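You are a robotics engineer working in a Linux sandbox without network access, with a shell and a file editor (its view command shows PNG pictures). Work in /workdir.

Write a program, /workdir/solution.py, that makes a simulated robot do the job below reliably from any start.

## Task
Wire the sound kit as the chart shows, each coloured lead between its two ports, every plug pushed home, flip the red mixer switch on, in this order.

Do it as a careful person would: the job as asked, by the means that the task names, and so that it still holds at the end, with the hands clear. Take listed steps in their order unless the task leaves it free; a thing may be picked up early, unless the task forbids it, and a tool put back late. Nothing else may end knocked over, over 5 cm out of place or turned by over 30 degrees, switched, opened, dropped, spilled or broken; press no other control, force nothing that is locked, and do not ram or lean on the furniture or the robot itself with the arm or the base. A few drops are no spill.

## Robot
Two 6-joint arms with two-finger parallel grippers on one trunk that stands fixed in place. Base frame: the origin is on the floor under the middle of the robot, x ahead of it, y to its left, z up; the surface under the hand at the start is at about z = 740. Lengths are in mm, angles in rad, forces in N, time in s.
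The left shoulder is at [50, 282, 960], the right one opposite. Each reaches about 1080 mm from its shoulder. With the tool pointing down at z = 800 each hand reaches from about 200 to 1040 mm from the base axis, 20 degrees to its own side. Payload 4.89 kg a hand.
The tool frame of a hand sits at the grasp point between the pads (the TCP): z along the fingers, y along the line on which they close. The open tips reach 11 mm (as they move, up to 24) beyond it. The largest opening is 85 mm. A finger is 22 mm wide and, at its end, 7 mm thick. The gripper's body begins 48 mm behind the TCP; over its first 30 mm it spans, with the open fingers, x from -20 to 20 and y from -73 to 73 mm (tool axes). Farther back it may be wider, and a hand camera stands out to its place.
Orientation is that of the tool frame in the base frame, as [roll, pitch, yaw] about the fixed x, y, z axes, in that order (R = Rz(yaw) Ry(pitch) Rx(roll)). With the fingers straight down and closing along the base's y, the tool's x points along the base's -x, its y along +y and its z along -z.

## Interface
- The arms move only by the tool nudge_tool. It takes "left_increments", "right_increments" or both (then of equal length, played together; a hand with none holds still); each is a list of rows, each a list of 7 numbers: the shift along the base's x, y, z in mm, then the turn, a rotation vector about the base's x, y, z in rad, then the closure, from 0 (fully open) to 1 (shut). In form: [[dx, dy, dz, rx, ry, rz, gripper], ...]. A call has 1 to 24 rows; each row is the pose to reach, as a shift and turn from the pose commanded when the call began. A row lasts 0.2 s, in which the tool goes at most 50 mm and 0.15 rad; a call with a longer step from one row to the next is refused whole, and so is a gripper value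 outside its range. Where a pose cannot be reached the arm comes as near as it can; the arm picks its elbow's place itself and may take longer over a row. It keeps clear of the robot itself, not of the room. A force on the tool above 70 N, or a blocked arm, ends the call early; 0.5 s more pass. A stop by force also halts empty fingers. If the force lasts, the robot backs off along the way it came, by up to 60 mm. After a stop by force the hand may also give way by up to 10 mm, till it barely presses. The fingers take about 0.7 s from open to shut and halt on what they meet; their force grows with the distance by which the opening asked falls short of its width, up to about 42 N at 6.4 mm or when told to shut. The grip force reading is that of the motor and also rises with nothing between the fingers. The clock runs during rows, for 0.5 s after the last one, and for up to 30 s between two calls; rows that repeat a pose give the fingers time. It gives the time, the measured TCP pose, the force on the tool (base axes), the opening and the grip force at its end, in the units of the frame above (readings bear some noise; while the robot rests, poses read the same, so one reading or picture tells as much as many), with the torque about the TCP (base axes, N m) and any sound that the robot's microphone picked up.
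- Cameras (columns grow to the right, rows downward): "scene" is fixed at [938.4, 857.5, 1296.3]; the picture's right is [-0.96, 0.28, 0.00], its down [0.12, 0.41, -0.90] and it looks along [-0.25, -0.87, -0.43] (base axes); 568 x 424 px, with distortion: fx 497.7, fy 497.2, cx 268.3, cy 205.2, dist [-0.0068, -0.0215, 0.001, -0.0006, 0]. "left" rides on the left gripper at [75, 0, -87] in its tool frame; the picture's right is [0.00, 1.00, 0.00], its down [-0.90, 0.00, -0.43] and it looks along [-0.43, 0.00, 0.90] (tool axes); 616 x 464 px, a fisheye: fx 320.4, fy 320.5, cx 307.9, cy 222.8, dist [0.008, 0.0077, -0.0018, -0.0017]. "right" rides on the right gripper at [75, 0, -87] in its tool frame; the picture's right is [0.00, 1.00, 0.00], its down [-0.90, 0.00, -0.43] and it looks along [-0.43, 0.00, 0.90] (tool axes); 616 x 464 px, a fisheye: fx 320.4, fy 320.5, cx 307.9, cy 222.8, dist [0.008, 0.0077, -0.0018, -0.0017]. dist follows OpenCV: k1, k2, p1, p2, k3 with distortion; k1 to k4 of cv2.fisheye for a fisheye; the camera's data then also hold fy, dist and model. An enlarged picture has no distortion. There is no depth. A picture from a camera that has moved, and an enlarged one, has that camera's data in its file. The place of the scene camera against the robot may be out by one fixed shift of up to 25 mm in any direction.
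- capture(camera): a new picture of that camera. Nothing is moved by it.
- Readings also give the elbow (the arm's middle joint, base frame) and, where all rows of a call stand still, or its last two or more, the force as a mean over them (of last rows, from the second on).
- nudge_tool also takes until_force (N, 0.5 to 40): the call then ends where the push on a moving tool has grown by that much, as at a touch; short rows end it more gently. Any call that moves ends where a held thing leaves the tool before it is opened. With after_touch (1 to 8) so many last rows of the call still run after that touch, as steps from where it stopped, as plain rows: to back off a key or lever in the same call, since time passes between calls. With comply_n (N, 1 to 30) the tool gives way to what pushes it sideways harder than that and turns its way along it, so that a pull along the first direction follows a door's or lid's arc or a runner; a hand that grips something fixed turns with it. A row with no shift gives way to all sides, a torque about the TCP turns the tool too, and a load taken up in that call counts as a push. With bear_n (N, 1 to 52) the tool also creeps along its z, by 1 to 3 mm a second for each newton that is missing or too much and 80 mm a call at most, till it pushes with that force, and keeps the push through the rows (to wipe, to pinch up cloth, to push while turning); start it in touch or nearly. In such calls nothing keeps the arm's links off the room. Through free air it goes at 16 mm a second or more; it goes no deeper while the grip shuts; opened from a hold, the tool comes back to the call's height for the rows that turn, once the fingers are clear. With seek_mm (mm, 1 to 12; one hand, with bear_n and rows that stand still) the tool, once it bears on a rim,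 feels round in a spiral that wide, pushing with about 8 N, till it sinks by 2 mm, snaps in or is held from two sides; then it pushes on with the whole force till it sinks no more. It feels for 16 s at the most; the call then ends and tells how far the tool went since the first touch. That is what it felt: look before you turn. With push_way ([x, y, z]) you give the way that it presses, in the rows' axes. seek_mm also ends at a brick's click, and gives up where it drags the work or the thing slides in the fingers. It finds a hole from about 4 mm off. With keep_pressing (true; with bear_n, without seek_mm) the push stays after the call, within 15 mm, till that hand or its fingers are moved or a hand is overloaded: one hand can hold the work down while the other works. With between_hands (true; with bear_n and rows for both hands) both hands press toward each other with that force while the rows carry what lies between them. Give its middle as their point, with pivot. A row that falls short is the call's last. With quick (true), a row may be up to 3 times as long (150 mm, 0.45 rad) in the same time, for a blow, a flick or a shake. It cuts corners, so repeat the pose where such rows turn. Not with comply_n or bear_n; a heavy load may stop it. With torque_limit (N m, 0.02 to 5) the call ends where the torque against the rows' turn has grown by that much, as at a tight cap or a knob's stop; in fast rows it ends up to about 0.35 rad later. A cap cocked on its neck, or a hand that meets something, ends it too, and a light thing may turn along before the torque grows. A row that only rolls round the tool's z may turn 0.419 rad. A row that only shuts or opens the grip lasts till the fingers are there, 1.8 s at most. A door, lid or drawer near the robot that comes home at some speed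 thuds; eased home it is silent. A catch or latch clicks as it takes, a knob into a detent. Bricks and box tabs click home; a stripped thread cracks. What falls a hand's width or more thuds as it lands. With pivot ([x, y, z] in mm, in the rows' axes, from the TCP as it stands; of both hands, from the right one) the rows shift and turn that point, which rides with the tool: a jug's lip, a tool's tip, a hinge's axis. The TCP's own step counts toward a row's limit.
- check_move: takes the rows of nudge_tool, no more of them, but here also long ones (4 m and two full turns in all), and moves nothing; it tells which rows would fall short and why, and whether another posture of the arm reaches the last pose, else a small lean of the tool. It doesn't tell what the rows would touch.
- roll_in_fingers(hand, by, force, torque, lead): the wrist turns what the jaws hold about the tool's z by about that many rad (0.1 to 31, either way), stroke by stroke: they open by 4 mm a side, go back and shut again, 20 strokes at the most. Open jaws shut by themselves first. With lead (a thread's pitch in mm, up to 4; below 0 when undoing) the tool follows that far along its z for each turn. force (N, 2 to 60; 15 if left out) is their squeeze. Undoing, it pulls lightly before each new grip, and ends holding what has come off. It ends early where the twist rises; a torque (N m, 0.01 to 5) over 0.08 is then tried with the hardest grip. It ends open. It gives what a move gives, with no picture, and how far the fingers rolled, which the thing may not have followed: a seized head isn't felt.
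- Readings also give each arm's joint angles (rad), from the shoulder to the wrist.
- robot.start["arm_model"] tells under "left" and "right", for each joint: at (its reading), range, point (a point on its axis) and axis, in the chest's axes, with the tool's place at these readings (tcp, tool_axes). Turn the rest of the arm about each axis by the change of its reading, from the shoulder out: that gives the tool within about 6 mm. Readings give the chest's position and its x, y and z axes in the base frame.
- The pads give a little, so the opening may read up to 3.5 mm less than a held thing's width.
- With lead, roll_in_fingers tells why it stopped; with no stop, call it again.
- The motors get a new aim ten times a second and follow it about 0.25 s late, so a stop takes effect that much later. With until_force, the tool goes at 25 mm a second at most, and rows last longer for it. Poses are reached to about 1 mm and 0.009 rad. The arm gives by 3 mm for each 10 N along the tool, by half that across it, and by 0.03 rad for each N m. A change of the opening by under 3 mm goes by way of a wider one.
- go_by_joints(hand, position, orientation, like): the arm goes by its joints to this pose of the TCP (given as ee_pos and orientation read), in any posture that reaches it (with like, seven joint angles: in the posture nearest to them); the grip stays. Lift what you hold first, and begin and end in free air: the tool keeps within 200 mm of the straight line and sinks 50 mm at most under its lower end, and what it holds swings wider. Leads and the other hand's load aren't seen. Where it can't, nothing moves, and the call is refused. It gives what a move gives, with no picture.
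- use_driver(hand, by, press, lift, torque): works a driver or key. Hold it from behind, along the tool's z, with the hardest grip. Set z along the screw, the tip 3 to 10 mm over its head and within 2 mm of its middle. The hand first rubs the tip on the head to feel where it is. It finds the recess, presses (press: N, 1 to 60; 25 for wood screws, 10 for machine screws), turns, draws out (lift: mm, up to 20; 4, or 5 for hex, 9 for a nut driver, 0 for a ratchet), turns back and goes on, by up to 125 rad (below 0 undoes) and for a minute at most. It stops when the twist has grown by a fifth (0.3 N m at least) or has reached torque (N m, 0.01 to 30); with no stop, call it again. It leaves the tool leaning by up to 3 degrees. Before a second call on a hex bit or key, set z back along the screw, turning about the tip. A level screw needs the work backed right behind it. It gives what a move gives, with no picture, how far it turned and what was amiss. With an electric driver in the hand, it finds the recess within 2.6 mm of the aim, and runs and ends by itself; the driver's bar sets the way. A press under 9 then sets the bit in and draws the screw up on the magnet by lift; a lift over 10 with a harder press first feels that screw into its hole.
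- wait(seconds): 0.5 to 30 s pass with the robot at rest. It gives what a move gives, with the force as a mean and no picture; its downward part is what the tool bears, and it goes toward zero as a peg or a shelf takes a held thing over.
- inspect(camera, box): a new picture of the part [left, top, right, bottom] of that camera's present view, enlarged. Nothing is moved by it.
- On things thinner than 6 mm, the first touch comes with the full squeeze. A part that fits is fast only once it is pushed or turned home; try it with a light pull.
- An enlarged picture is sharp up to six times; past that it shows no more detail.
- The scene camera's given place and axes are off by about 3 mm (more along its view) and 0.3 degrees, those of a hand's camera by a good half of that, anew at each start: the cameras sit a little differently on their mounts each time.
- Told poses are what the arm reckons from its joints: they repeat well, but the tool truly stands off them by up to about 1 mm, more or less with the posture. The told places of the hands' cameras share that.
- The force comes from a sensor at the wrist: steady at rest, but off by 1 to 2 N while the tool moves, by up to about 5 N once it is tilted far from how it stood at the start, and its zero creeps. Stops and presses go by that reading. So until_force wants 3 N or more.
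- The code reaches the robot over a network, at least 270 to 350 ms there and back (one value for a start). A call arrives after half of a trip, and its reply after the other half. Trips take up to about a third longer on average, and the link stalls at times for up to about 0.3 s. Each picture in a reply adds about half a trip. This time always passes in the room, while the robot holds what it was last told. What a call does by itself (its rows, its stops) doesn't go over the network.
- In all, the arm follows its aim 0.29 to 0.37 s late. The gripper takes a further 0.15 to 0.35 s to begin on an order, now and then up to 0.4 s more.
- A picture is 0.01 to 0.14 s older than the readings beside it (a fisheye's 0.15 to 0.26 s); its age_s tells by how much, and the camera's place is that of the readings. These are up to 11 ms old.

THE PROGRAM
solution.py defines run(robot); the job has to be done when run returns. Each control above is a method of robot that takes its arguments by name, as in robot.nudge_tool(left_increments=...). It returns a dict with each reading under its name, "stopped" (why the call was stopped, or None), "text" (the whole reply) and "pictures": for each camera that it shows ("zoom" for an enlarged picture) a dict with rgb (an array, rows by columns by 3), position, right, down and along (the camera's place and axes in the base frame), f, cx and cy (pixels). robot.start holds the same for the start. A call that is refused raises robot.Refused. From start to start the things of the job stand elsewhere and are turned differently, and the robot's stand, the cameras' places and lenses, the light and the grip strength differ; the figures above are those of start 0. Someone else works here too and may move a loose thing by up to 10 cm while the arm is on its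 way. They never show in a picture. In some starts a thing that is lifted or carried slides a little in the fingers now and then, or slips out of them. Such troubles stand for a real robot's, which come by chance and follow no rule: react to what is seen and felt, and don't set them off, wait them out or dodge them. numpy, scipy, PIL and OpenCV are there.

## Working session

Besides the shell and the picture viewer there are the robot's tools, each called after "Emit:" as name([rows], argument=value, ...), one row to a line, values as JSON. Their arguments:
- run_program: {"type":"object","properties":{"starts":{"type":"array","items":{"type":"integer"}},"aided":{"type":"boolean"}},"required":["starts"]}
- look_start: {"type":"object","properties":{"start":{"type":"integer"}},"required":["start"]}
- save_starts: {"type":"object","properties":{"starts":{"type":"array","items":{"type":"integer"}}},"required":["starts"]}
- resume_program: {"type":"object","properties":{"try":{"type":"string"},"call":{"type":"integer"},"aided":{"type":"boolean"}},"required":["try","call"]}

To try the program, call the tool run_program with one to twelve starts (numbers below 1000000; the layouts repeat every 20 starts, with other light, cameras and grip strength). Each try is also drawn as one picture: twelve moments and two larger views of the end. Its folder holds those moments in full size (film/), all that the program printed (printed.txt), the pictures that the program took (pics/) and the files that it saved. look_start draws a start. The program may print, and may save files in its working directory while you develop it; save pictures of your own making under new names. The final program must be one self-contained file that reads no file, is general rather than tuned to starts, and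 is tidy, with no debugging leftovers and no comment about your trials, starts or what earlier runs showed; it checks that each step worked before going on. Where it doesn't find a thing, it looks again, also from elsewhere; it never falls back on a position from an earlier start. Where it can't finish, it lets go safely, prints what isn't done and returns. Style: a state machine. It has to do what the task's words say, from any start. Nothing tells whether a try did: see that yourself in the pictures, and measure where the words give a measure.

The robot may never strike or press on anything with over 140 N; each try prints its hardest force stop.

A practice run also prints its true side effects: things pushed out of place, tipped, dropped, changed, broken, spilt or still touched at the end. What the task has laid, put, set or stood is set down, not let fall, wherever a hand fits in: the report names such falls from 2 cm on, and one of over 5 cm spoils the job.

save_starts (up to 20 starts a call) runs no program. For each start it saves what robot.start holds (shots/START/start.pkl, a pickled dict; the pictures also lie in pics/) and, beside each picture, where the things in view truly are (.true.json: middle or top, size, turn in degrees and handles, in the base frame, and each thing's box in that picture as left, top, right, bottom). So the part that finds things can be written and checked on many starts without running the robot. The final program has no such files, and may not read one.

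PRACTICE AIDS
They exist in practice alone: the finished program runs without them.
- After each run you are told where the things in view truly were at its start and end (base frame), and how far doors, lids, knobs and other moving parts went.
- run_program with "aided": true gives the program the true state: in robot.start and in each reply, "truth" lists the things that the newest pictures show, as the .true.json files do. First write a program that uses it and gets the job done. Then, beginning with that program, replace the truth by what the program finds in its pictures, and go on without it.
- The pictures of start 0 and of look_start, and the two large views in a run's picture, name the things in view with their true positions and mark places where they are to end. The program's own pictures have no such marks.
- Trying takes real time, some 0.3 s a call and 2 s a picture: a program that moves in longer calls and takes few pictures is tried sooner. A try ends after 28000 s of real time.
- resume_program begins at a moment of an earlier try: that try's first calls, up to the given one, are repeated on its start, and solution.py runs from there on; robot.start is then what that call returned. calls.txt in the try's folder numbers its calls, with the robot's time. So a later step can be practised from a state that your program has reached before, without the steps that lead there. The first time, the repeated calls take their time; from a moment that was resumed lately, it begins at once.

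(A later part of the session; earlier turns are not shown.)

```bash
cd /workdir && cat build.py && wc -l src/*.py && cat src/a_head.py src/b_view.py src/c_kit.py
```

```text
import sys,glob
final='final' in sys.argv
extra=[a for a in sys.argv[1:] if a.endswith('.py')]
s=''.join(open(f).read() for f in sorted(glob.glob('src/*.py'))+extra)
if final: s=''.join(l for l in s.splitlines(True) if '#DBG' not in l)
open('lib.py' if 'lib' in sys.argv else 'solution.py','w').write(s.rstrip()+'\n')
   83 src/a_head.py
   82 src/b_view.py
  201 src/c_kit.py
  268 src/d_plug.py
   98 src/e_hand.py
  477 src/f_job.py
 1209 total
"""Wire the sound kit as its chart shows, then rock the red mixer switch on.

The left hand does the work and its camera does the looking. Lengths are in mm.
The kit's frame has its origin on the board under the first port, with u along
the row of ports, n into the devices and z up.
"""
import collections
import itertools
import pickle  #DBG

import cv2
import numpy as np
from scipy import ndimage, optimize
from scipy.spatial.transform import Rotation

def log(*a): print(*a, file=open('log.txt', 'a')) if __name__ != 'lib' else print(*a)  #DBG
np.set_printoptions(suppress=True, linewidth=200)  #DBG
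UP = np.array([0.0, 0.0, 1.0])
BOARD_Z = 749.0                 # first guess only: the ports give the true height
BOARD_SIZE = np.array([670.0, 270.0])       # the part in front of the devices

# The kit: radio, mixer, recorder and timecode box, with their ports from left to right.
PORT_U = np.array([0, 50, 120, 162, 210, 258, 300, 366, 412, 458, 504, 582], float)
PORT_DEVICE = np.array([0, 0, 1, 1, 1, 1, 1, 2, 2, 2, 2, 3])
PORT_HEIGHT = 32.0
RING_RADIUS = 9.2

# A plug is a black boot, a coloured body and a metal pin.
BOOT, BODY, BOOT_RADIUS = 10.0, 30.0, 3.65
RADIUS = dict(red=7.0, yellow=7.0, white=7.0, green=7.0, blue=6.0, orange=6.0)
PIN = dict(red=30.0, yellow=30.0, white=30.0, green=30.0, blue=14.0, orange=14.0)

# Shares of red, green and blue, on the scale where the board's wood is grey.
WOOD = np.array([0.41, 0.346, 0.244])
TINT = dict(red=(0.608, 0.182, 0.210), yellow=(0.448, 0.455, 0.097),
            white=(0.267, 0.312, 0.421), green=(0.163, 0.542, 0.295),
            blue=(0.113, 0.213, 0.674), orange=(0.548, 0.327, 0.125))
# How far a tint has to be from white, and from wood, to count as that colour.
LEAST_TINT = dict(red=(0.1, 0.1), yellow=(0.22, 0.15), green=(0.1, 0.08), blue=(0.1, 0.21),
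                  orange=(0.22, 0.15))


def unit(v):
    return v / np.linalg.norm(v, axis=-1, keepdims=True)


def ramp(values, zero, one):
    return np.clip((values - zero) / (one - zero), 0, 1)


def turn(vector):
    return Rotation.from_rotvec(vector).as_matrix()


def level_axes(ahead):
    """Rows: to the right, ahead and up, for a level direction."""
    ahead = unit(ahead * [1, 1, 0])
    return np.array([np.cross(ahead, UP), ahead, UP])


def tool_axes(ahead, tilt):
    """Fingers down and leaning ahead by tilt degrees, with the camera behind them."""
    right, ahead, _ = level_axes(ahead)
    return turn(right * np.radians(tilt)) @ np.array([-ahead, -right, -UP]).T


class Frame:
    def __init__(self, origin, axes):
        self.origin, self.axes = np.array(origin, float), axes

    def world(self, local):
        return self.origin + np.asarray(local, float) @ self.axes

    def local(self, world):
        return (world - self.origin) @ self.axes.T


def grid(*ranges):
    """Points of a grid, from (first, last, step) or one value along each axis."""
    ticks = [np.arange(r[0], r[1] + 1e-6, r[2]) if np.ndim(r) else [r] for r in ranges]
    return np.stack(np.meshgrid(*ticks, indexing="ij"), -1).squeeze()


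# ---------------------------------------------------------------- pictures

class View:
    """One picture with its camera's model."""

    def __init__(self, picture, wood=WOOD):
        self.rgb = np.asarray(picture["rgb"], np.float32) / (3 * wood).astype(np.float32)
        self.position = np.array(picture["position"], float)
        axes = np.array([picture["right"], picture["down"], picture["along"]], float)
        left, _, right = np.linalg.svd(axes)
        self.axes = left @ right
        self.focal = np.array([picture["f"], picture.get("fy", picture["f"])])
        self.centre = np.array([picture["cx"], picture["cy"]])
        self.fisheye = picture.get("model") == "fisheye"
        self.dist = np.array(picture.get("dist", np.zeros(4)), float)
        self.wood, self.tool = wood, None

    def remount(self, shift_and_turn):
        """Correct the camera's place by a shift and a turn in its own axes."""
        self.position = self.position + shift_and_turn[:3] @ self.axes
        self.axes = turn(shift_and_turn[3:]).T @ self.axes

    def pixels_of(self, seen):
        """Pixels of points that are given in the camera's axes."""
        side = np.hypot(seen[..., 0], seen[..., 1]) + 1e-9
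        if self.fisheye:
            angle = np.arctan2(side, seen[..., 2])
            off = angle * np.polyval([*self.dist[3::-1], 1], angle ** 2)
        else:
            off = side / np.maximum(seen[..., 2], 1e-3)
            off = off * np.polyval([*self.dist[1::-1], 1], np.minimum(off, 1) ** 2)
        return seen[..., :2] * (off / side)[..., None] * self.focal + self.centre

    def project(self, points):
        return self.pixels_of((points - self.position) @ self.axes.T)

    def at_pixels(self, pixels, image=None):
        """The picture, or a map of its size, at these pixels; zero outside."""
        image = self.rgb if image is None else image
        flat = np.clip(pixels, -9, 9999).reshape(-1, 2).astype(np.float32)
        padded = np.resize(flat, (len(flat) // 1000 + 1, 1000, 2))
        values = cv2.remap(image, padded, None, cv2.INTER_LINEAR)
        values = values.reshape(-1, *image.shape[2:])[:len(flat)]
        return values.reshape(*pixels.shape[:-1], *image.shape[2:])

    def sample(self, points, image=None):
        return self.at_pixels(self.project(points), image)

    def onto_level(self, points, z):
        """Where the rays through these points meet a level plane."""
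        rays = points - self.position
        return self.position + rays * ((z - self.position[2]) / rays[..., 2:])


def tint_of(rgb):
    return (rgb + 1.0) / (rgb.sum(-1, keepdims=True) + 3.0)


def likeness(rgb, colour):
    """How much each pixel looks like a lead's colour, from 0 to 1."""
    tint, pure = tint_of(rgb), np.array(TINT[colour], np.float32)
    white, wood = np.array(TINT["white"], np.float32), np.full(3, 1 / 3, np.float32)
    if colour == "white":
        along = (tint - wood) @ (white - wood) / np.sum((white - wood) ** 2)
        off = np.linalg.norm(tint - white, axis=-1)
        return ramp(along, 0.3, 0.7) * ramp(off, 0.11, 0.07) * ramp(rgb.mean(-1), 18, 30)
    # Sheen moves a colour toward the white of the lamps or toward the board's wood.
    best = 0
    for pale, least in zip((white, wood), LEAST_TINT[colour]):
        hue = unit(pure - pale)
        along = (tint - pale) @ hue
        off = np.linalg.norm(tint - pale - along[..., None] * hue, axis=-1)
        best = np.maximum(best, ramp(along, least - 0.03, least + 0.03)
                          * ramp(off - 0.17 * along, 0.037, 0.007))
    return best


def yellowness(rgb):
    """High on the ports' rings, low on all the devices' faces."""
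    return rgb @ np.array([0.68, 0.58, -0.87], np.float32) / np.sqrt(rgb.mean(-1) + 20)


# ---------------------------------------------------------------- the kit

def wood_mask(top, beside_leads):
    """Where a top view has the colour of what the leads lie on, whatever the camera's cast."""
    rgb = 100 * top / (np.percentile(top[beside_leads], 65, axis=0) + 1)
    return (np.linalg.norm(tint_of(rgb) - 1 / 3, axis=-1) < 0.045) & (rgb.mean(-1) > 40)


def guess_kit(views):
    """A rough frame of the kit from its board, the oblong of wood on which leads lie, or None."""
    points = grid((100, 1300, 3), (-750, 750, 3), BOARD_Z)
    tops, paint = [view.sample(points) for view in views], 0
    for top in tops:
        ground = 2.0 * cv2.medianBlur((top / 2).astype(np.uint8), 17) + 1
        paint += np.array([likeness(100 * top / ground, colour) * (ground.min(-1) > 20)
                           for colour in ("red", "green", "blue")])
    leads = (paint > 1.5).any(0).astype(np.float32)
    log('  leads', leads.sum())  #DBG
    if leads.sum() < 20:
        return None
    beside_leads = ndimage.maximum_filter(leads, 21) > 0
    wood = np.mean([wood_mask(top, beside_leads) for top in tops], 0, np.float32)
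    offsets, best, best_score = grid((-390, 390, 3), (-390, 390, 3), 0), None, 0.15
    for angle in np.radians(np.arange(0, 180, 2)):
        axes = level_axes(turn(angle * UP)[0])
        beyond = np.max(abs(offsets @ axes[:2].T) - BOARD_SIZE / 2, -1)
        board, rim = (beyond < 0).astype(np.float32), abs(beyond - 10) < 10
        score = (cv2.filter2D(wood, -1, board / board.sum() - rim / rim.sum())
                 * cv2.filter2D(leads, -1, board, borderType=cv2.BORDER_CONSTANT) / leads.sum())
        if score.max() > best_score:
            middle = points.reshape(-1, 3)[score.argmax()]
            best = Frame(middle, level_axes(axes[1] * np.sign(axes[1] @ middle)))
            best_score = score.max()
    log('  board', best_score)  #DBG
    return best and Frame(best.world([-PORT_U[-1] / 2, BOARD_SIZE[1] / 2, 0]), best.axes)


def match_ports(view, guess):
    """The kit's frame from the pattern of rings in a view, or None."""
    points = guess.world(grid((-250, 830, 1), 0, (-90, 150, 1)))
    radii = np.linalg.norm(grid((-14, 14, 1), (-14, 14, 1)), axis=-1)
    ring = ((radii > 3.5) & (radii < RING_RADIUS)).astype(np.float32)
    face = np.pad(yellowness(view.sample(points)), 14, mode="edge")
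    score = cv2.matchTemplate(face, ring, cv2.TM_CCOEFF_NORMED)
    score *= cv2.matchTemplate(face, ring - ring.mean(), cv2.TM_CCORR) > 0.4 * ring.sum()
    peaks = (score == ndimage.maximum_filter(score, 15)) & (score > 0.5)
    rings = points[peaks][np.argsort(-score[peaks])[:30]]
    rings = view.onto_level(rings, guess.origin[2] + PORT_HEIGHT)[:, :2] @ [1, 1j]
    best, best_count = None, 7
    for a, b in itertools.permutations(rings, 2):
        for i, j in itertools.combinations(range(len(PORT_U)), 2):
            way = (b - a) / (PORT_U[j] - PORT_U[i])
            if j - i < 4 or abs(way - guess.axes[0, :2] @ [1, 1j]) > 0.5 or abs(abs(way) - 1) > 0.1:
                continue
            gaps = abs((a + way * (PORT_U - PORT_U[i]))[:, None] - rings)
            hit = gaps.min(1) < 4
            if hit.sum() > best_count:
                best, best_count = (PORT_U[hit], rings[gaps.argmin(1)[hit]]), hit.sum()
    log('  match', len(rings), best_count)  #DBG
    if best is None:
        return None
    way, first = np.polyfit(*best, 1)
    first = np.array([first.real, first.imag, guess.origin[2] + PORT_HEIGHT])
    first = view.position + (first - view.position) / abs(way)
    return Frame(first - PORT_HEIGHT * UP, level_axes(np.array([-way.imag, way.real, 0])))


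def find_ring(view, expected, axes, least=0.7, reach=6):
    """The middle of a port's ring in the plane of the face; None if too little of it shows."""
    face = Frame(expected, axes[[0, 2]])
    image = cv2.GaussianBlur(yellowness(view.rgb), (0, 0), 0.7 if view.fisheye else 1.2)
    angles = np.linspace(0, 2 * np.pi, 60, endpoint=False)
    spokes = np.stack([np.cos(angles), np.sin(angles)], -1)
    shifts = grid((-reach, reach, 0.75), (-reach, reach, 0.75)).reshape(-1, 1, 2)
    inner, outer = (view.sample(face.world(shifts + spokes * r), image)
                    for r in (RING_RADIUS - 1, RING_RADIUS + 1))
    middle = shifts[np.clip(inner - outer, 0, 2).sum(1).argmax(), 0]
    radii = RING_RADIUS + np.arange(-2, 2, 0.1)
    rays = view.sample(face.world(middle + spokes[:, None] * radii[:, None]), image)
    drop = ndimage.gaussian_filter1d(-np.gradient(rays, 0.1, axis=1), 2, axis=1)
    edges = middle + spokes * radii[drop.argmax(1), None]
    edges = edges[rays[:, :8].mean(1) - rays[:, -8:].mean(1) > 0.6]
    if len(edges) < least * len(spokes):
        return None

    def misfit(x):
        return np.append(np.linalg.norm(edges - x[:2], axis=1) - x[2], x[2] - RING_RADIUS)

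    fit = optimize.least_squares(misfit, [*middle, RING_RADIUS], loss="cauchy", f_scale=0.15)
    if np.sum(abs(fit.fun) < 0.4) < least * len(spokes):
        return None
    return face.world(fit.x[:2])


def locate_port(view, kit, expected, least):
    """Where a port is now, or None. A device may slide, but it keeps its height."""
    for reach in (6, 18):
        ring = find_ring(view, expected, kit.axes, least, reach)
        if ring is not None:
            return view.onto_level(ring, expected[2])
    return None


def adjust_kit(views, kit):
    """Fit the kit's frame, each port's place and the camera's mount to rings in many views."""
    rings = []
    for index, view in enumerate(views):
        for port, u in enumerate(PORT_U):
            expected = kit.world([u, 0, PORT_HEIGHT])
            sight = expected - view.position
            if np.linalg.norm(sight) < 330 and unit(sight) @ kit.axes[1] > 0.45:
                middle = find_ring(view, expected, kit.axes)
                if middle is not None:
                    rings.append((index, port, view.axes @ unit(middle - view.position)))
    if len(rings) < 15 or len({PORT_DEVICE[ring[1]] for ring in rings}) < 4:
        return None
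    which, port, seen = (np.array(column) for column in zip(*rings))
    positions = np.array([view.position for view in views])[which]
    axes = np.array([view.axes for view in views])[which]
    # Mount shift and turn, kit shift and turn, each device's play, each view's arm error.
    spread = np.concatenate([[2.0, 2.0, 4.0], [0.003] * 3, [20.0] * 3, [0.05],
                             [0.7, 0.7, 0.003] * 4, [0.2] * 3 * len(views)])

    def unpack(x):
        x = x * spread
        frame = Frame(kit.origin + x[6:9], kit.axes @ turn(x[9] * UP).T)
        play = x[10:22].reshape(4, 3)[PORT_DEVICE]
        lever = PORT_U - (np.bincount(PORT_DEVICE, PORT_U) / np.bincount(PORT_DEVICE))[PORT_DEVICE]
        ports = np.stack([PORT_U + play[:, 0], play[:, 1] + play[:, 2] * lever,
                          np.full(len(PORT_U), PORT_HEIGHT)], -1)
        return x[:6], frame, frame.world(ports), x[22:].reshape(-1, 3)

    def misfit(x):
        mount, _, ports, errors = unpack(x)
        sight = np.einsum("kij,kj->ki", axes, ports[port] - positions - errors[which]) - mount[:3]
        return np.append((unit(sight @ turn(mount[3:])) - seen) / 0.0007, x)

    fit = optimize.least_squares(misfit, np.zeros(len(spread)), loss="soft_l1", f_scale=2.0)
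    log('  adjust', len(rings), np.std(fit.fun[:3 * len(rings)]).round(2), (fit.x * spread)[:6].round(4))  #DBG
    if np.median(abs(fit.fun[:3 * len(rings)])) > 2:
        return None
    return unpack(fit.x)[:3]


def wood_tint(view, kit):
    """The board's colour in this light, as shares of red, green and blue."""
    rgb = view.sample(kit.world(grid((0, 580, 5), (-180, -30, 5), 0))).reshape(-1, 3) * view.wood
    return np.median(tint_of(rgb[rgb.sum(1) >= np.median(rgb.sum(1))]), 0)


def read_chart(view, kit):
    """The two ports that each colour joins in the chart's diagram, or None.

    Its lines leave the twelve ports at the kit's own spacing. The white line does not stand
    out on the paper: it joins the two ports that no coloured line leaves.
    """
    colours = [colour for colour in TINT if colour != "white"]
    gaps = list(itertools.combinations(range(len(PORT_U)), 2))
    wall, votes = grid((-50, 630, 0.5), 250, (-20, 400, 1)), collections.Counter()
    for slant in (0, -0.02, 0.02):
        rgb = view.sample(kit.world(wall + slant * wall[..., :1] * UP))
        paint = np.array([likeness(rgb, colour) for colour in colours]) * (rgb.mean(-1) > 8)
        paint = ndimage.uniform_filter(paint, (1, 3, 3))
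        for row in np.moveaxis(paint, 2, 0):
            stubs = []
            for colour, line in zip(colours, row):
                runs = [run for run, in ndimage.find_objects(ndimage.label(line > 0.4)[0])]
                stubs += [((run.start + run.stop) / 2, colour) for run in runs
                          if run.stop - run.start < 20]
            if sorted(colour for _, colour in stubs) != sorted(colours * 2):
                continue
            places, order = zip(*sorted(stubs))
            misfits = [np.polyfit(places, np.delete(PORT_U, gap), 2, full=True)[1][0]
                       for gap in gaps]
            if min(misfits) < 150:
                order = list(order)
                for port in gaps[np.argmin(misfits)]:
                    order.insert(port, "white")
                votes[tuple(order)] += 1
    log('  chart', votes)  #DBG
    if not votes or max(votes.values()) < max(3, 0.8 * sum(votes.values())):
        return None
    return list(votes.most_common(1)[0][0])


def find_rocker(views, kit):
    """The middle of the mixer's red rocker and how it rises to the right, or None."""
    local = grid((100, 330, 1.2), (10, 90, 1.2), (68, 105, 1.2))
    seen = [view.sample(kit.world(local)) for view in views]
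    red = [likeness(rgb, "red") * rgb[..., 0] for rgb in seen]
    solid = np.all([paint > max(0.4 * np.percentile(paint, 99.5), 15) for paint in red], 0)
    blobs, count = ndimage.label(solid)
    if not count:
        return None
    points = local[blobs == 1 + np.bincount(blobs[solid] - 1).argmax()]
    log('  rocker', len(points), points.mean(0).round(1), points.min(0).round(1), points.max(0).round(1), np.polyfit(points[:, 0], points[:, 2], 1)[0].round(3))  #DBG
    if not 20 < np.ptp(points[:, 0]) < 45:
        return None
    return kit.world(points.mean(0)), np.polyfit(points[:, 0], points[:, 2], 1)[0]
```

```bash
cd /workdir && cat src/d_plug.py src/e_hand.py
```

```text
# ---------------------------------------------------------------- plugs and leads

class Plug:
    """A plug's pose: the point where its pin leaves the body, and the way it points."""

    def __init__(self, colour, front, way):
        self.colour, self.front, self.way = colour, np.array(front, float), unit(way)
        self.radius, self.pin = RADIUS[colour], PIN[colour]

    def at(self, along):
        return self.front + np.multiply.outer(along, self.way)

    def frame(self):
        right = unit(np.cross(self.way, UP))
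        return Frame(self.front, np.array([right, self.way, np.cross(right, self.way)]))

    def shifted(self, along, pitch):
        """This plug slid along its axis and rocked about the middle of the grip."""
        way = np.array([0, np.cos(pitch), np.sin(pitch)])
        return Plug(self.colour, [0, along - 20, 0] + 20 * way, way).out_of(self.frame())

    def into(self, frame):
        return Plug(self.colour, frame.local(self.front), frame.axes @ self.way)

    def out_of(self, frame):
        return Plug(self.colour, frame.world(self.front), self.way @ frame.axes)

    def distance(self, points, first=-BODY - BOOT, last=0.0):
        along = np.clip((points - self.front) @ self.way, first, last)
        return np.linalg.norm(points - self.at(along), axis=-1)


def lead_place(view, kit, colour):
    """About where along the row a lead lies."""
    local = grid((-40, 640, 2), (-190, -30, 2), 4)
    paint = likeness(view.sample(kit.world(local)), colour)
    cord = np.maximum(paint - ndimage.grey_opening(paint, 11), 0).sum(1)
    return local[ndimage.gaussian_filter1d(cord, 20, mode="constant").argmax(), 0, 0]


def spot_plugs(view, kit, colour, hidden):
    """What looks like a lying plug of this colour, as (score, plug), the best first."""
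    radius = RADIUS[colour]
    points = kit.world(grid((-150, 740, 1.5), (-380, 0, 1.5), radius))
    rgb = view.sample(points)
    paint = likeness(rgb, colour)
    for plug in hidden:
        paint[plug_shadow(view, plug, points)] = 0
    light = rgb.mean(-1)
    # A patch that is far larger than a plug, or runs out of the picture, is the table or a wall.
    patches, _ = ndimage.label(ndimage.binary_opening((paint > 0.4) | (light < 1), np.ones((6, 6))))
    paint[(patches > 0) & (np.bincount(patches.ravel())[patches] > 1500)] = 0
    dark = np.clip(1.4 - 2 * light / (cv2.blur(light, (15, 15)) + 1), 0, 1)
    offsets = grid((-39, 39, 1.5), (-39, 39, 1.5))
    angles, scores = np.radians(np.arange(0, 360, 10)), []
    for angle in angles:
        along = offsets @ [np.sin(angle), np.cos(angle)]
        side = abs(offsets @ [np.cos(angle), -np.sin(angle)])
        body, flanks, nose, boot, cord = ((part / part.sum()).astype(np.float32) for part in (
            (abs(along) < 14) & (side < radius - 0.5),
            (abs(along) < 14) & (abs(side - radius - 5) < 2),
            (abs(along - 24) < 4) & (side < radius),
            (abs(along + 22) < 3) & (side < 3),
            (abs(along + 34) < 5) & (side < 2.5)))
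        score = cv2.filter2D(paint, -1, body - 0.6 * flanks - 0.4 * nose - 0.2 * boot)
        ends = cv2.filter2D(dark, -1, boot) + cv2.filter2D(paint, -1, cord)
        scores.append(score * (0.6 + 0.25 * ends))
    best, angle = np.max(scores, 0), angles[np.argmax(scores, 0)]
    peaks = np.argwhere((best == ndimage.maximum_filter(best, 15)) & (best > 0.3))
    plugs = []
    for i, j in sorted(peaks, key=lambda peak: -best[tuple(peak)])[:4]:
        way = np.array([np.sin(angle[i, j]), np.cos(angle[i, j]), 0]) @ kit.axes
        plugs.append((best[i, j], Plug(colour, points[i, j] + way * BODY / 2, way)))
        log('   spot', colour, kit.local(plugs[-1][1].front).round(), np.degrees(angle[i, j]).round(), best[i, j].round(2))  #DBG
    return plugs


def plug_shadow(view, plug, points):
    """Which of these points of a level plane lie behind the plug's body in the view."""
    return plug.distance(view.onto_level(points, plug.front[2]), -BODY - 4, 8) < plug.radius + 6


def outline(plug, eye):
    """Points on the body's outline as seen from eye, in its own frame, and the way out at each."""
    x, along, z = plug.frame().local(eye)
    facing, half = np.arctan2(z, x), np.arccos(min(plug.radius / np.hypot(x, z), 1))
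    sight = np.array([x, along, z])

    def rim(angles, radius, place):
        return np.stack([radius * np.cos(angles), place + 0 * angles, radius * np.sin(angles)], -1)

    points, outward = [], []
    for angle in (facing - half, facing + half):
        places = np.linspace(2 - BODY, -2, 12)
        points.append(rim(np.full(12, angle), plug.radius, places))
        outward.append(rim(np.full(12, angle), 1, 0))
    arc = np.linspace(-1.15, 1.15, 13)
    for place, end in ((0, 1), (-BODY, -1)):
        end_shows = (along - place) * end > 0
        angles = facing + (np.pi + arc[abs(arc) > 0.6] if end_shows else arc)
        points.append(rim(angles, plug.radius - 0.2, place - 0.1 * end))
        normal = np.cross(sight - points[-1], rim(angles + np.pi / 2, 1, 0))
        outward.append(unit(normal) * np.sign(normal[:, 1:2] * end + 1e-9))
        if end_shows and end < 0:
            points.append(rim(facing + arc[2:-2], BOOT_RADIUS, place))
            normal = np.cross(sight - points[-1], rim(facing + arc[2:-2] + np.pi / 2, 1, 0))
            outward.append(-unit(normal) * np.sign(normal[:, 1:2] + 1e-9))
    return np.vstack(points), np.vstack(outward)


def find_edges(view, plug, reach):
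    """Points of the outline, whether each shows an edge within reach, that edge and its normal."""
    frame = plug.frame()
    points, outward = outline(plug, view.position)
    step, margin = 0.1, 20
    ticks = np.arange(-reach - margin * step, reach + (margin + 0.5) * step, step)
    across = unit(np.cross(outward, points - frame.local(view.position)))
    rays = points[:, None] + ticks[:, None] * outward[:, None]
    rgb = np.mean([view.sample(frame.world(rays + shift * across[:, None]))
                   for shift in (-0.4, -0.2, 0, 0.2, 0.4)], 0)
    slope = np.linalg.norm(ndimage.gaussian_filter1d(np.sqrt(rgb + 4), 2, 1, order=1), axis=-1)
    slope = slope[:, margin:-margin] / step
    paint = ndimage.uniform_filter1d(likeness(rgb, plug.colour), 12, 1)
    border = paint[:, margin - 13:-margin - 13] * (1 - 0.85 * paint[:, margin + 11:11 - margin])
    peak = slope == ndimage.maximum_filter1d(slope, 7, 1)
    peak[:, [0, -1]] = False
    boot = np.hypot(points[:, 0], points[:, 2]) < BOOT_RADIUS + 0.1
    light = ndimage.uniform_filter1d(rgb[boot].max(-1), 8, 1)
    peak[boot] &= light[:, margin + 8:8 - margin] < 0.55 * light[:, margin - 8:-margin - 8]
    score = peak * (slope > 0.5) * np.sqrt(np.minimum(slope, 3)) * (border + 0.25 / reach ** 2)
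    edge = ticks[margin + score.argmax(1)]
    return (points, score.max(1) > 0.2, frame.world(points + edge[:, None] * outward),
            outward @ frame.axes)


def fit_plug(views, start, spread, reach=5.0, held=False):
    """The plug's pose from its outline, and the share of it that the pictures bear out.

    spread: how far it may be from start to the right, ahead, up, in yaw and in pitch.
    Between the pads only the ends of the body show.
    """
    base, spread, x = start.frame(), np.array(spread, float), np.zeros(5)

    def posed(x):
        right, ahead, up, yaw, pitch = x * spread
        way = np.array([np.sin(yaw) * np.cos(pitch), np.cos(yaw) * np.cos(pitch), np.sin(pitch)])
        middle = np.array([right, ahead - BODY / 2, up])
        return Plug(start.colour, middle + way * BODY / 2, way).out_of(base)

    for reach in (reach, reach * 0.6, 1.6, 1.1, 0.9):
        parts = [find_edges(view, posed(x), reach) for view in views]
        eyes = np.vstack([np.tile(view.position, (len(part[0]), 1))
                          for view, part in zip(views, parts)])
        points, found, edges, outward = (np.concatenate(column) for column in zip(*parts))
        ends = (points[:, 1] > -1) | (points[:, 1] < 1 - BODY)
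        found &= ends | (not held)
        sight = unit(edges - eyes)
        normals = unit(outward - sight * np.sum(outward * sight, 1, keepdims=True))

        def gaps(x):
            return np.sum((posed(x).frame().world(points) - edges) * normals, 1)

        def misfit(x):
            gap = gaps(x)[found] / (0.15 + 0.12 * reach)
            return np.append(np.sign(gap) * np.sqrt(np.log1p(gap ** 2)), x)

        x = optimize.least_squares(misfit, x, max_nfev=15).x
    plug, agree = posed(x), found & (abs(gaps(x)) < 0.45)
    skin = plug.frame().world(grid((-3, 3, 3), (4 - BODY, -3, 2), plug.radius - 1))
    painted = np.mean([likeness(view.sample(skin), plug.colour) for view in views])
    return plug, min(agree[ends].mean(), 1 if held else agree[~ends].mean(), 2 * painted)


def fit_held_plug(view, expected):
    """The plug between the pads, where it was gripped or wherever it has slid, and its share."""
    plug, share = fit_plug([view], expected, [1.2, 1.2, 0.5, 0.01, 0.03], 2, held=True)
    if share < 0.8:
        fits = [fit_plug([view], expected.shifted(along, pitch), [1.2, 4, 2, 0.01, 0.12], 3.5, True)
                for along in (0, -5, 5, -10, 10) for pitch in (0, -0.2, 0.2)]
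        tip = expected.at(20)
        slid = max(fits, key=lambda fit: fit[1] - np.linalg.norm(fit[0].at(20) - tip) / 200)
        if slid[1] >= 0.8:
            return slid
    return plug, share


def lead_caught(view, plug):
    """Whether another lead lies on the held plug: a solid band of its colour, not just grain."""
    top = plug.frame().world(grid((-5, 5, 0.25), (-27, -5, 0.25), plug.radius))
    rgb = cv2.blur(view.sample(top), (5, 5))
    own = likeness(rgb, plug.colour)
    bands = [ndimage.binary_opening(likeness(rgb, colour) - own > 0.5, np.ones((9, 9)))
             for colour in TINT]
    log('  caught', view.index, max(band.mean() for band in bands).round(2))  #DBG
    return any(band.mean() > 0.12 for band in bands)


def pale_ground(view, plug):
    """Where the picture shows broad white or grey, against which a white lead is lost."""
    small = cv2.resize(view.rgb, None, fx=0.25, fy=0.25, interpolation=cv2.INTER_AREA)
    tint = tint_of(small)
    size = int(18 * view.focal[0] / np.linalg.norm(view.position - plug.front) / 4) | 1
    disc = cv2.getStructuringElement(cv2.MORPH_ELLIPSE, (size, size))
    pale = cv2.morphologyEx((tint[..., 2] - tint[..., 0] > 0.04).astype(np.float32),
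                            cv2.MORPH_OPEN, disc)
    return cv2.resize(cv2.dilate(pale, np.ones((5, 5))), view.rgb.shape[1::-1])


def find_clutter(views, plug, board_z):
    """Points around a plug where all views, the first from above, show another lead."""
    local = grid((-56, 56, 2), (-110, 44, 2), (3, 41, 2)).reshape(-1, 3)
    points = Frame([*plug.front[:2], board_z], level_axes(plug.way)).world(local)
    seen = [view.sample(points) for view in views]
    solid = np.zeros(len(points), bool)
    for colour in TINT:
        like = [likeness(rgb, colour) for rgb in seen]
        if colour == "white":
            pale = [view.sample(points, pale_ground(view, plug)) for view in views]
            like = [like[0] - pale[0], *np.maximum(like[1:], pale[1:])]
        shown = np.min(like, 0) > 0.4
        if colour == plug.colour:
            shown &= (abs(local[:, 0]) > plug.radius + 6) & (local[:, 1] > -BODY - BOOT)
        solid |= shown
    return points[solid & (plug.distance(points, -BODY - BOOT, plug.pin) > plug.radius + 2)]


def crowding(clutter, point, axes, opening):
    """How much clutter the open fingers meet on their way down to a pose."""
    along, across, _ = abs(Frame(point, axes.T).local(clutter)).T
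    return np.sum((along < 13) & (across < opening / 2 + 7))


def plan_landing(plug, clutter, point, axes, least_slide):
    """How far behind the grip the fingers come down clear of other leads, and how wide open."""
    ahead = level_axes(plug.way)[1]

    def cost(plan):
        slide, opening = plan
        return (crowding(clutter, point - slide * ahead, axes, opening)
                + 0.1 * crowding(clutter, point, axes, opening) + 0.15 * slide - 0.8 * opening)

    openings = 2 * plug.radius + 13, 2 * plug.radius + 8
    return min(itertools.product(range(least_slide, 55, 3), openings), key=cost)


def covered_length(plug, clutter):
    """How far a plug has to be drawn back to come out from under other leads."""
    across, along, _ = plug.frame().local(clutter).T
    over = along[(abs(across) < plug.radius + 2) & (along > -BODY - BOOT) & (along < plug.pin)]
    return min(plug.pin + 6 - np.percentile(over, 10), 70) if len(over) > 12 else 0.0


def gap_to_face(view, kit, port, colour):
    """How far the plug in a port stands off the face, and that plug (None if it isn't seen)."""
    ring = locate_port(view, kit, port, 0.35)
    face = port if ring is None else ring
    fits = []
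    for out in (0, 7, 14, 21):
        start = Plug(colour, face - out * kit.axes[1], kit.axes[1])
        fits.append(fit_plug([view], start, [1, 3, 0.2, 0.02, 0.01], 4))
        if fits[-1][1] > 0.6:
            break
    plug, share = max(fits, key=lambda fit: fit[1])
    gap = (face - plug.front) @ kit.axes[1]
    log(f'  gap #{view.index} {colour} {gap:.1f} share {share:.2f} ring', None if ring is None else (kit.axes @ (face - port)).round(1))  #DBG
    return gap, (plug if share > 0.35 else None)


# ---------------------------------------------------------------- the hand

class Hand:
    """One arm, with the pose that it was last told kept in step with its readings."""

    def __init__(self, robot, side):
        self.robot, self.side, self.sounds = robot, side, ""
        self.read(robot.start)
        self.aim, self.aim_axes, self.opening = self.position, self.axes, min(self.width, 85.0)
        camera, tool = View(robot.start["pictures"][side]), Frame(self.position, self.axes.T)
        self.camera = Frame(tool.local(camera.position), camera.axes @ self.axes)
        self.lens, self.mount_error, self.wood = camera, np.zeros(6), WOOD

    def read(self, reply):
        self.position = np.array(reply[self.side + "_ee_pos"], float)
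        self.axes = Rotation.from_euler("xyz", reply[self.side + "_orientation"]).as_matrix()
        self.force = np.array(reply[self.side + "_wrist_force"], float)
        self.width = reply[self.side + "_grip_width"]
        self.sounds += "".join(line for line in reply["text"].splitlines() if "heard" in line)
        self.reply = reply  #DBG

    def rows(self, poses):
        """The argument that stands for poses of (position, axes, opening) in a call."""
        rows = [[*(position - self.aim), *Rotation.from_matrix(axes @ self.aim_axes.T).as_rotvec(),
                 1 - opening / 85] for position, axes, opening in poses]
        return {self.side + "_increments": np.array(rows).tolist()}

    def send(self, poses, **options):
        """Play poses; False if the call was stopped."""
        reply = self.robot.nudge_tool(**self.rows(poses), **options)
        self.read(reply)
        CALLS[0] += 1  #DBG
        self.aim, self.aim_axes, self.opening = poses[-1]
        if reply["stopped"]:
            self.aim, self.aim_axes = self.position, self.axes
            if not options: log('  STOP', reply["stopped"])  #DBG
        elif np.linalg.norm(self.force) < 4:
            lag = Rotation.from_matrix(self.axes @ self.aim_axes.T).as_rotvec()
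            if np.linalg.norm(self.position - self.aim) > 2: log('  LAG', (self.position - self.aim).round(1))  #DBG
            part = 1.0 if np.linalg.norm(self.position - self.aim) > 5 else 0.3
            self.aim = self.aim + part * (self.position - self.aim)
            self.aim_axes = turn(part * lag) @ self.aim_axes
        return not reply["stopped"]

    def move(self, *path, opening=None, step=35.0, rest=2, **options):
        """Go through points, or pairs of point and axes; False if stopped on the way."""
        opening = self.opening if opening is None else opening
        poses, last, last_axes = [], self.aim, self.aim_axes
        for goal in path or [self.aim]:
            point, point_axes = goal if isinstance(goal, tuple) else (goal, last_axes)
            twist = Rotation.from_matrix(point_axes @ last_axes.T).as_rotvec()
            count = int(max(np.linalg.norm(point - last) / step,
                            np.linalg.norm(twist) / min(0.14, step / 150))) + 1
            poses += [(last + (point - last) * part, turn(twist * part) @ last_axes, opening)
                      for part in np.arange(1, count + 1) / count]
            last, last_axes = point, point_axes
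        poses += [poses[-1]] * rest
        return all(self.send(poses[i:i + 24], **options) for i in range(0, len(poses), 24))

    def can_reach(self, point, axes):
        reply = self.robot.check_move(**self.rows([(point, axes, self.opening)]))
        return "fall short" not in reply["text"]

    def tool(self):
        return Frame(self.position, self.axes.T)

    def grip(self, opening):
        return self.move(opening=opening, rest=4)

    def is_empty(self):
        return self.width < 0.7

    def seek(self, way, force):
        self.send([(self.aim, self.aim_axes, self.opening)] * 3, bear_n=force, seek_mm=5,
                  push_way=way.tolist())
        self.aim, self.aim_axes = self.position, self.axes

    def look(self, at=None, half=80):
        """A picture from the hand's camera; enlarged about a point if one is given."""
        if at is None:
            reply = self.robot.capture(camera=self.side)
        else:
            seen = self.camera.local(self.tool().local(at))
            size = np.array(self.lens.rgb.shape[1::-1])
            x, y = np.clip(self.lens.pixels_of(seen), half, size - half).astype(int).tolist()
            reply = self.robot.inspect(camera=self.side,
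                                       box=[x - half, y - half, x + half, y + half])
        picture = reply["pictures"][self.side if at is None else "zoom"]
        view = View(picture, self.wood)
        axes = self.camera.axes.T @ view.axes
        view.tool = Frame(view.position - self.camera.origin @ axes, axes)
        view.remount(self.mount_error)
        view.index = len(PICS); CALLS[0] += 1  #DBG
        PICS.append(dict(picture=picture, wood=self.wood, mount=self.mount_error, tool=(view.tool.origin, axes), state=TAG[0], truth=reply.get('truth')))  #DBG
        return view


PICS, TAG, CALLS = [], [''], [0]  #DBG
```

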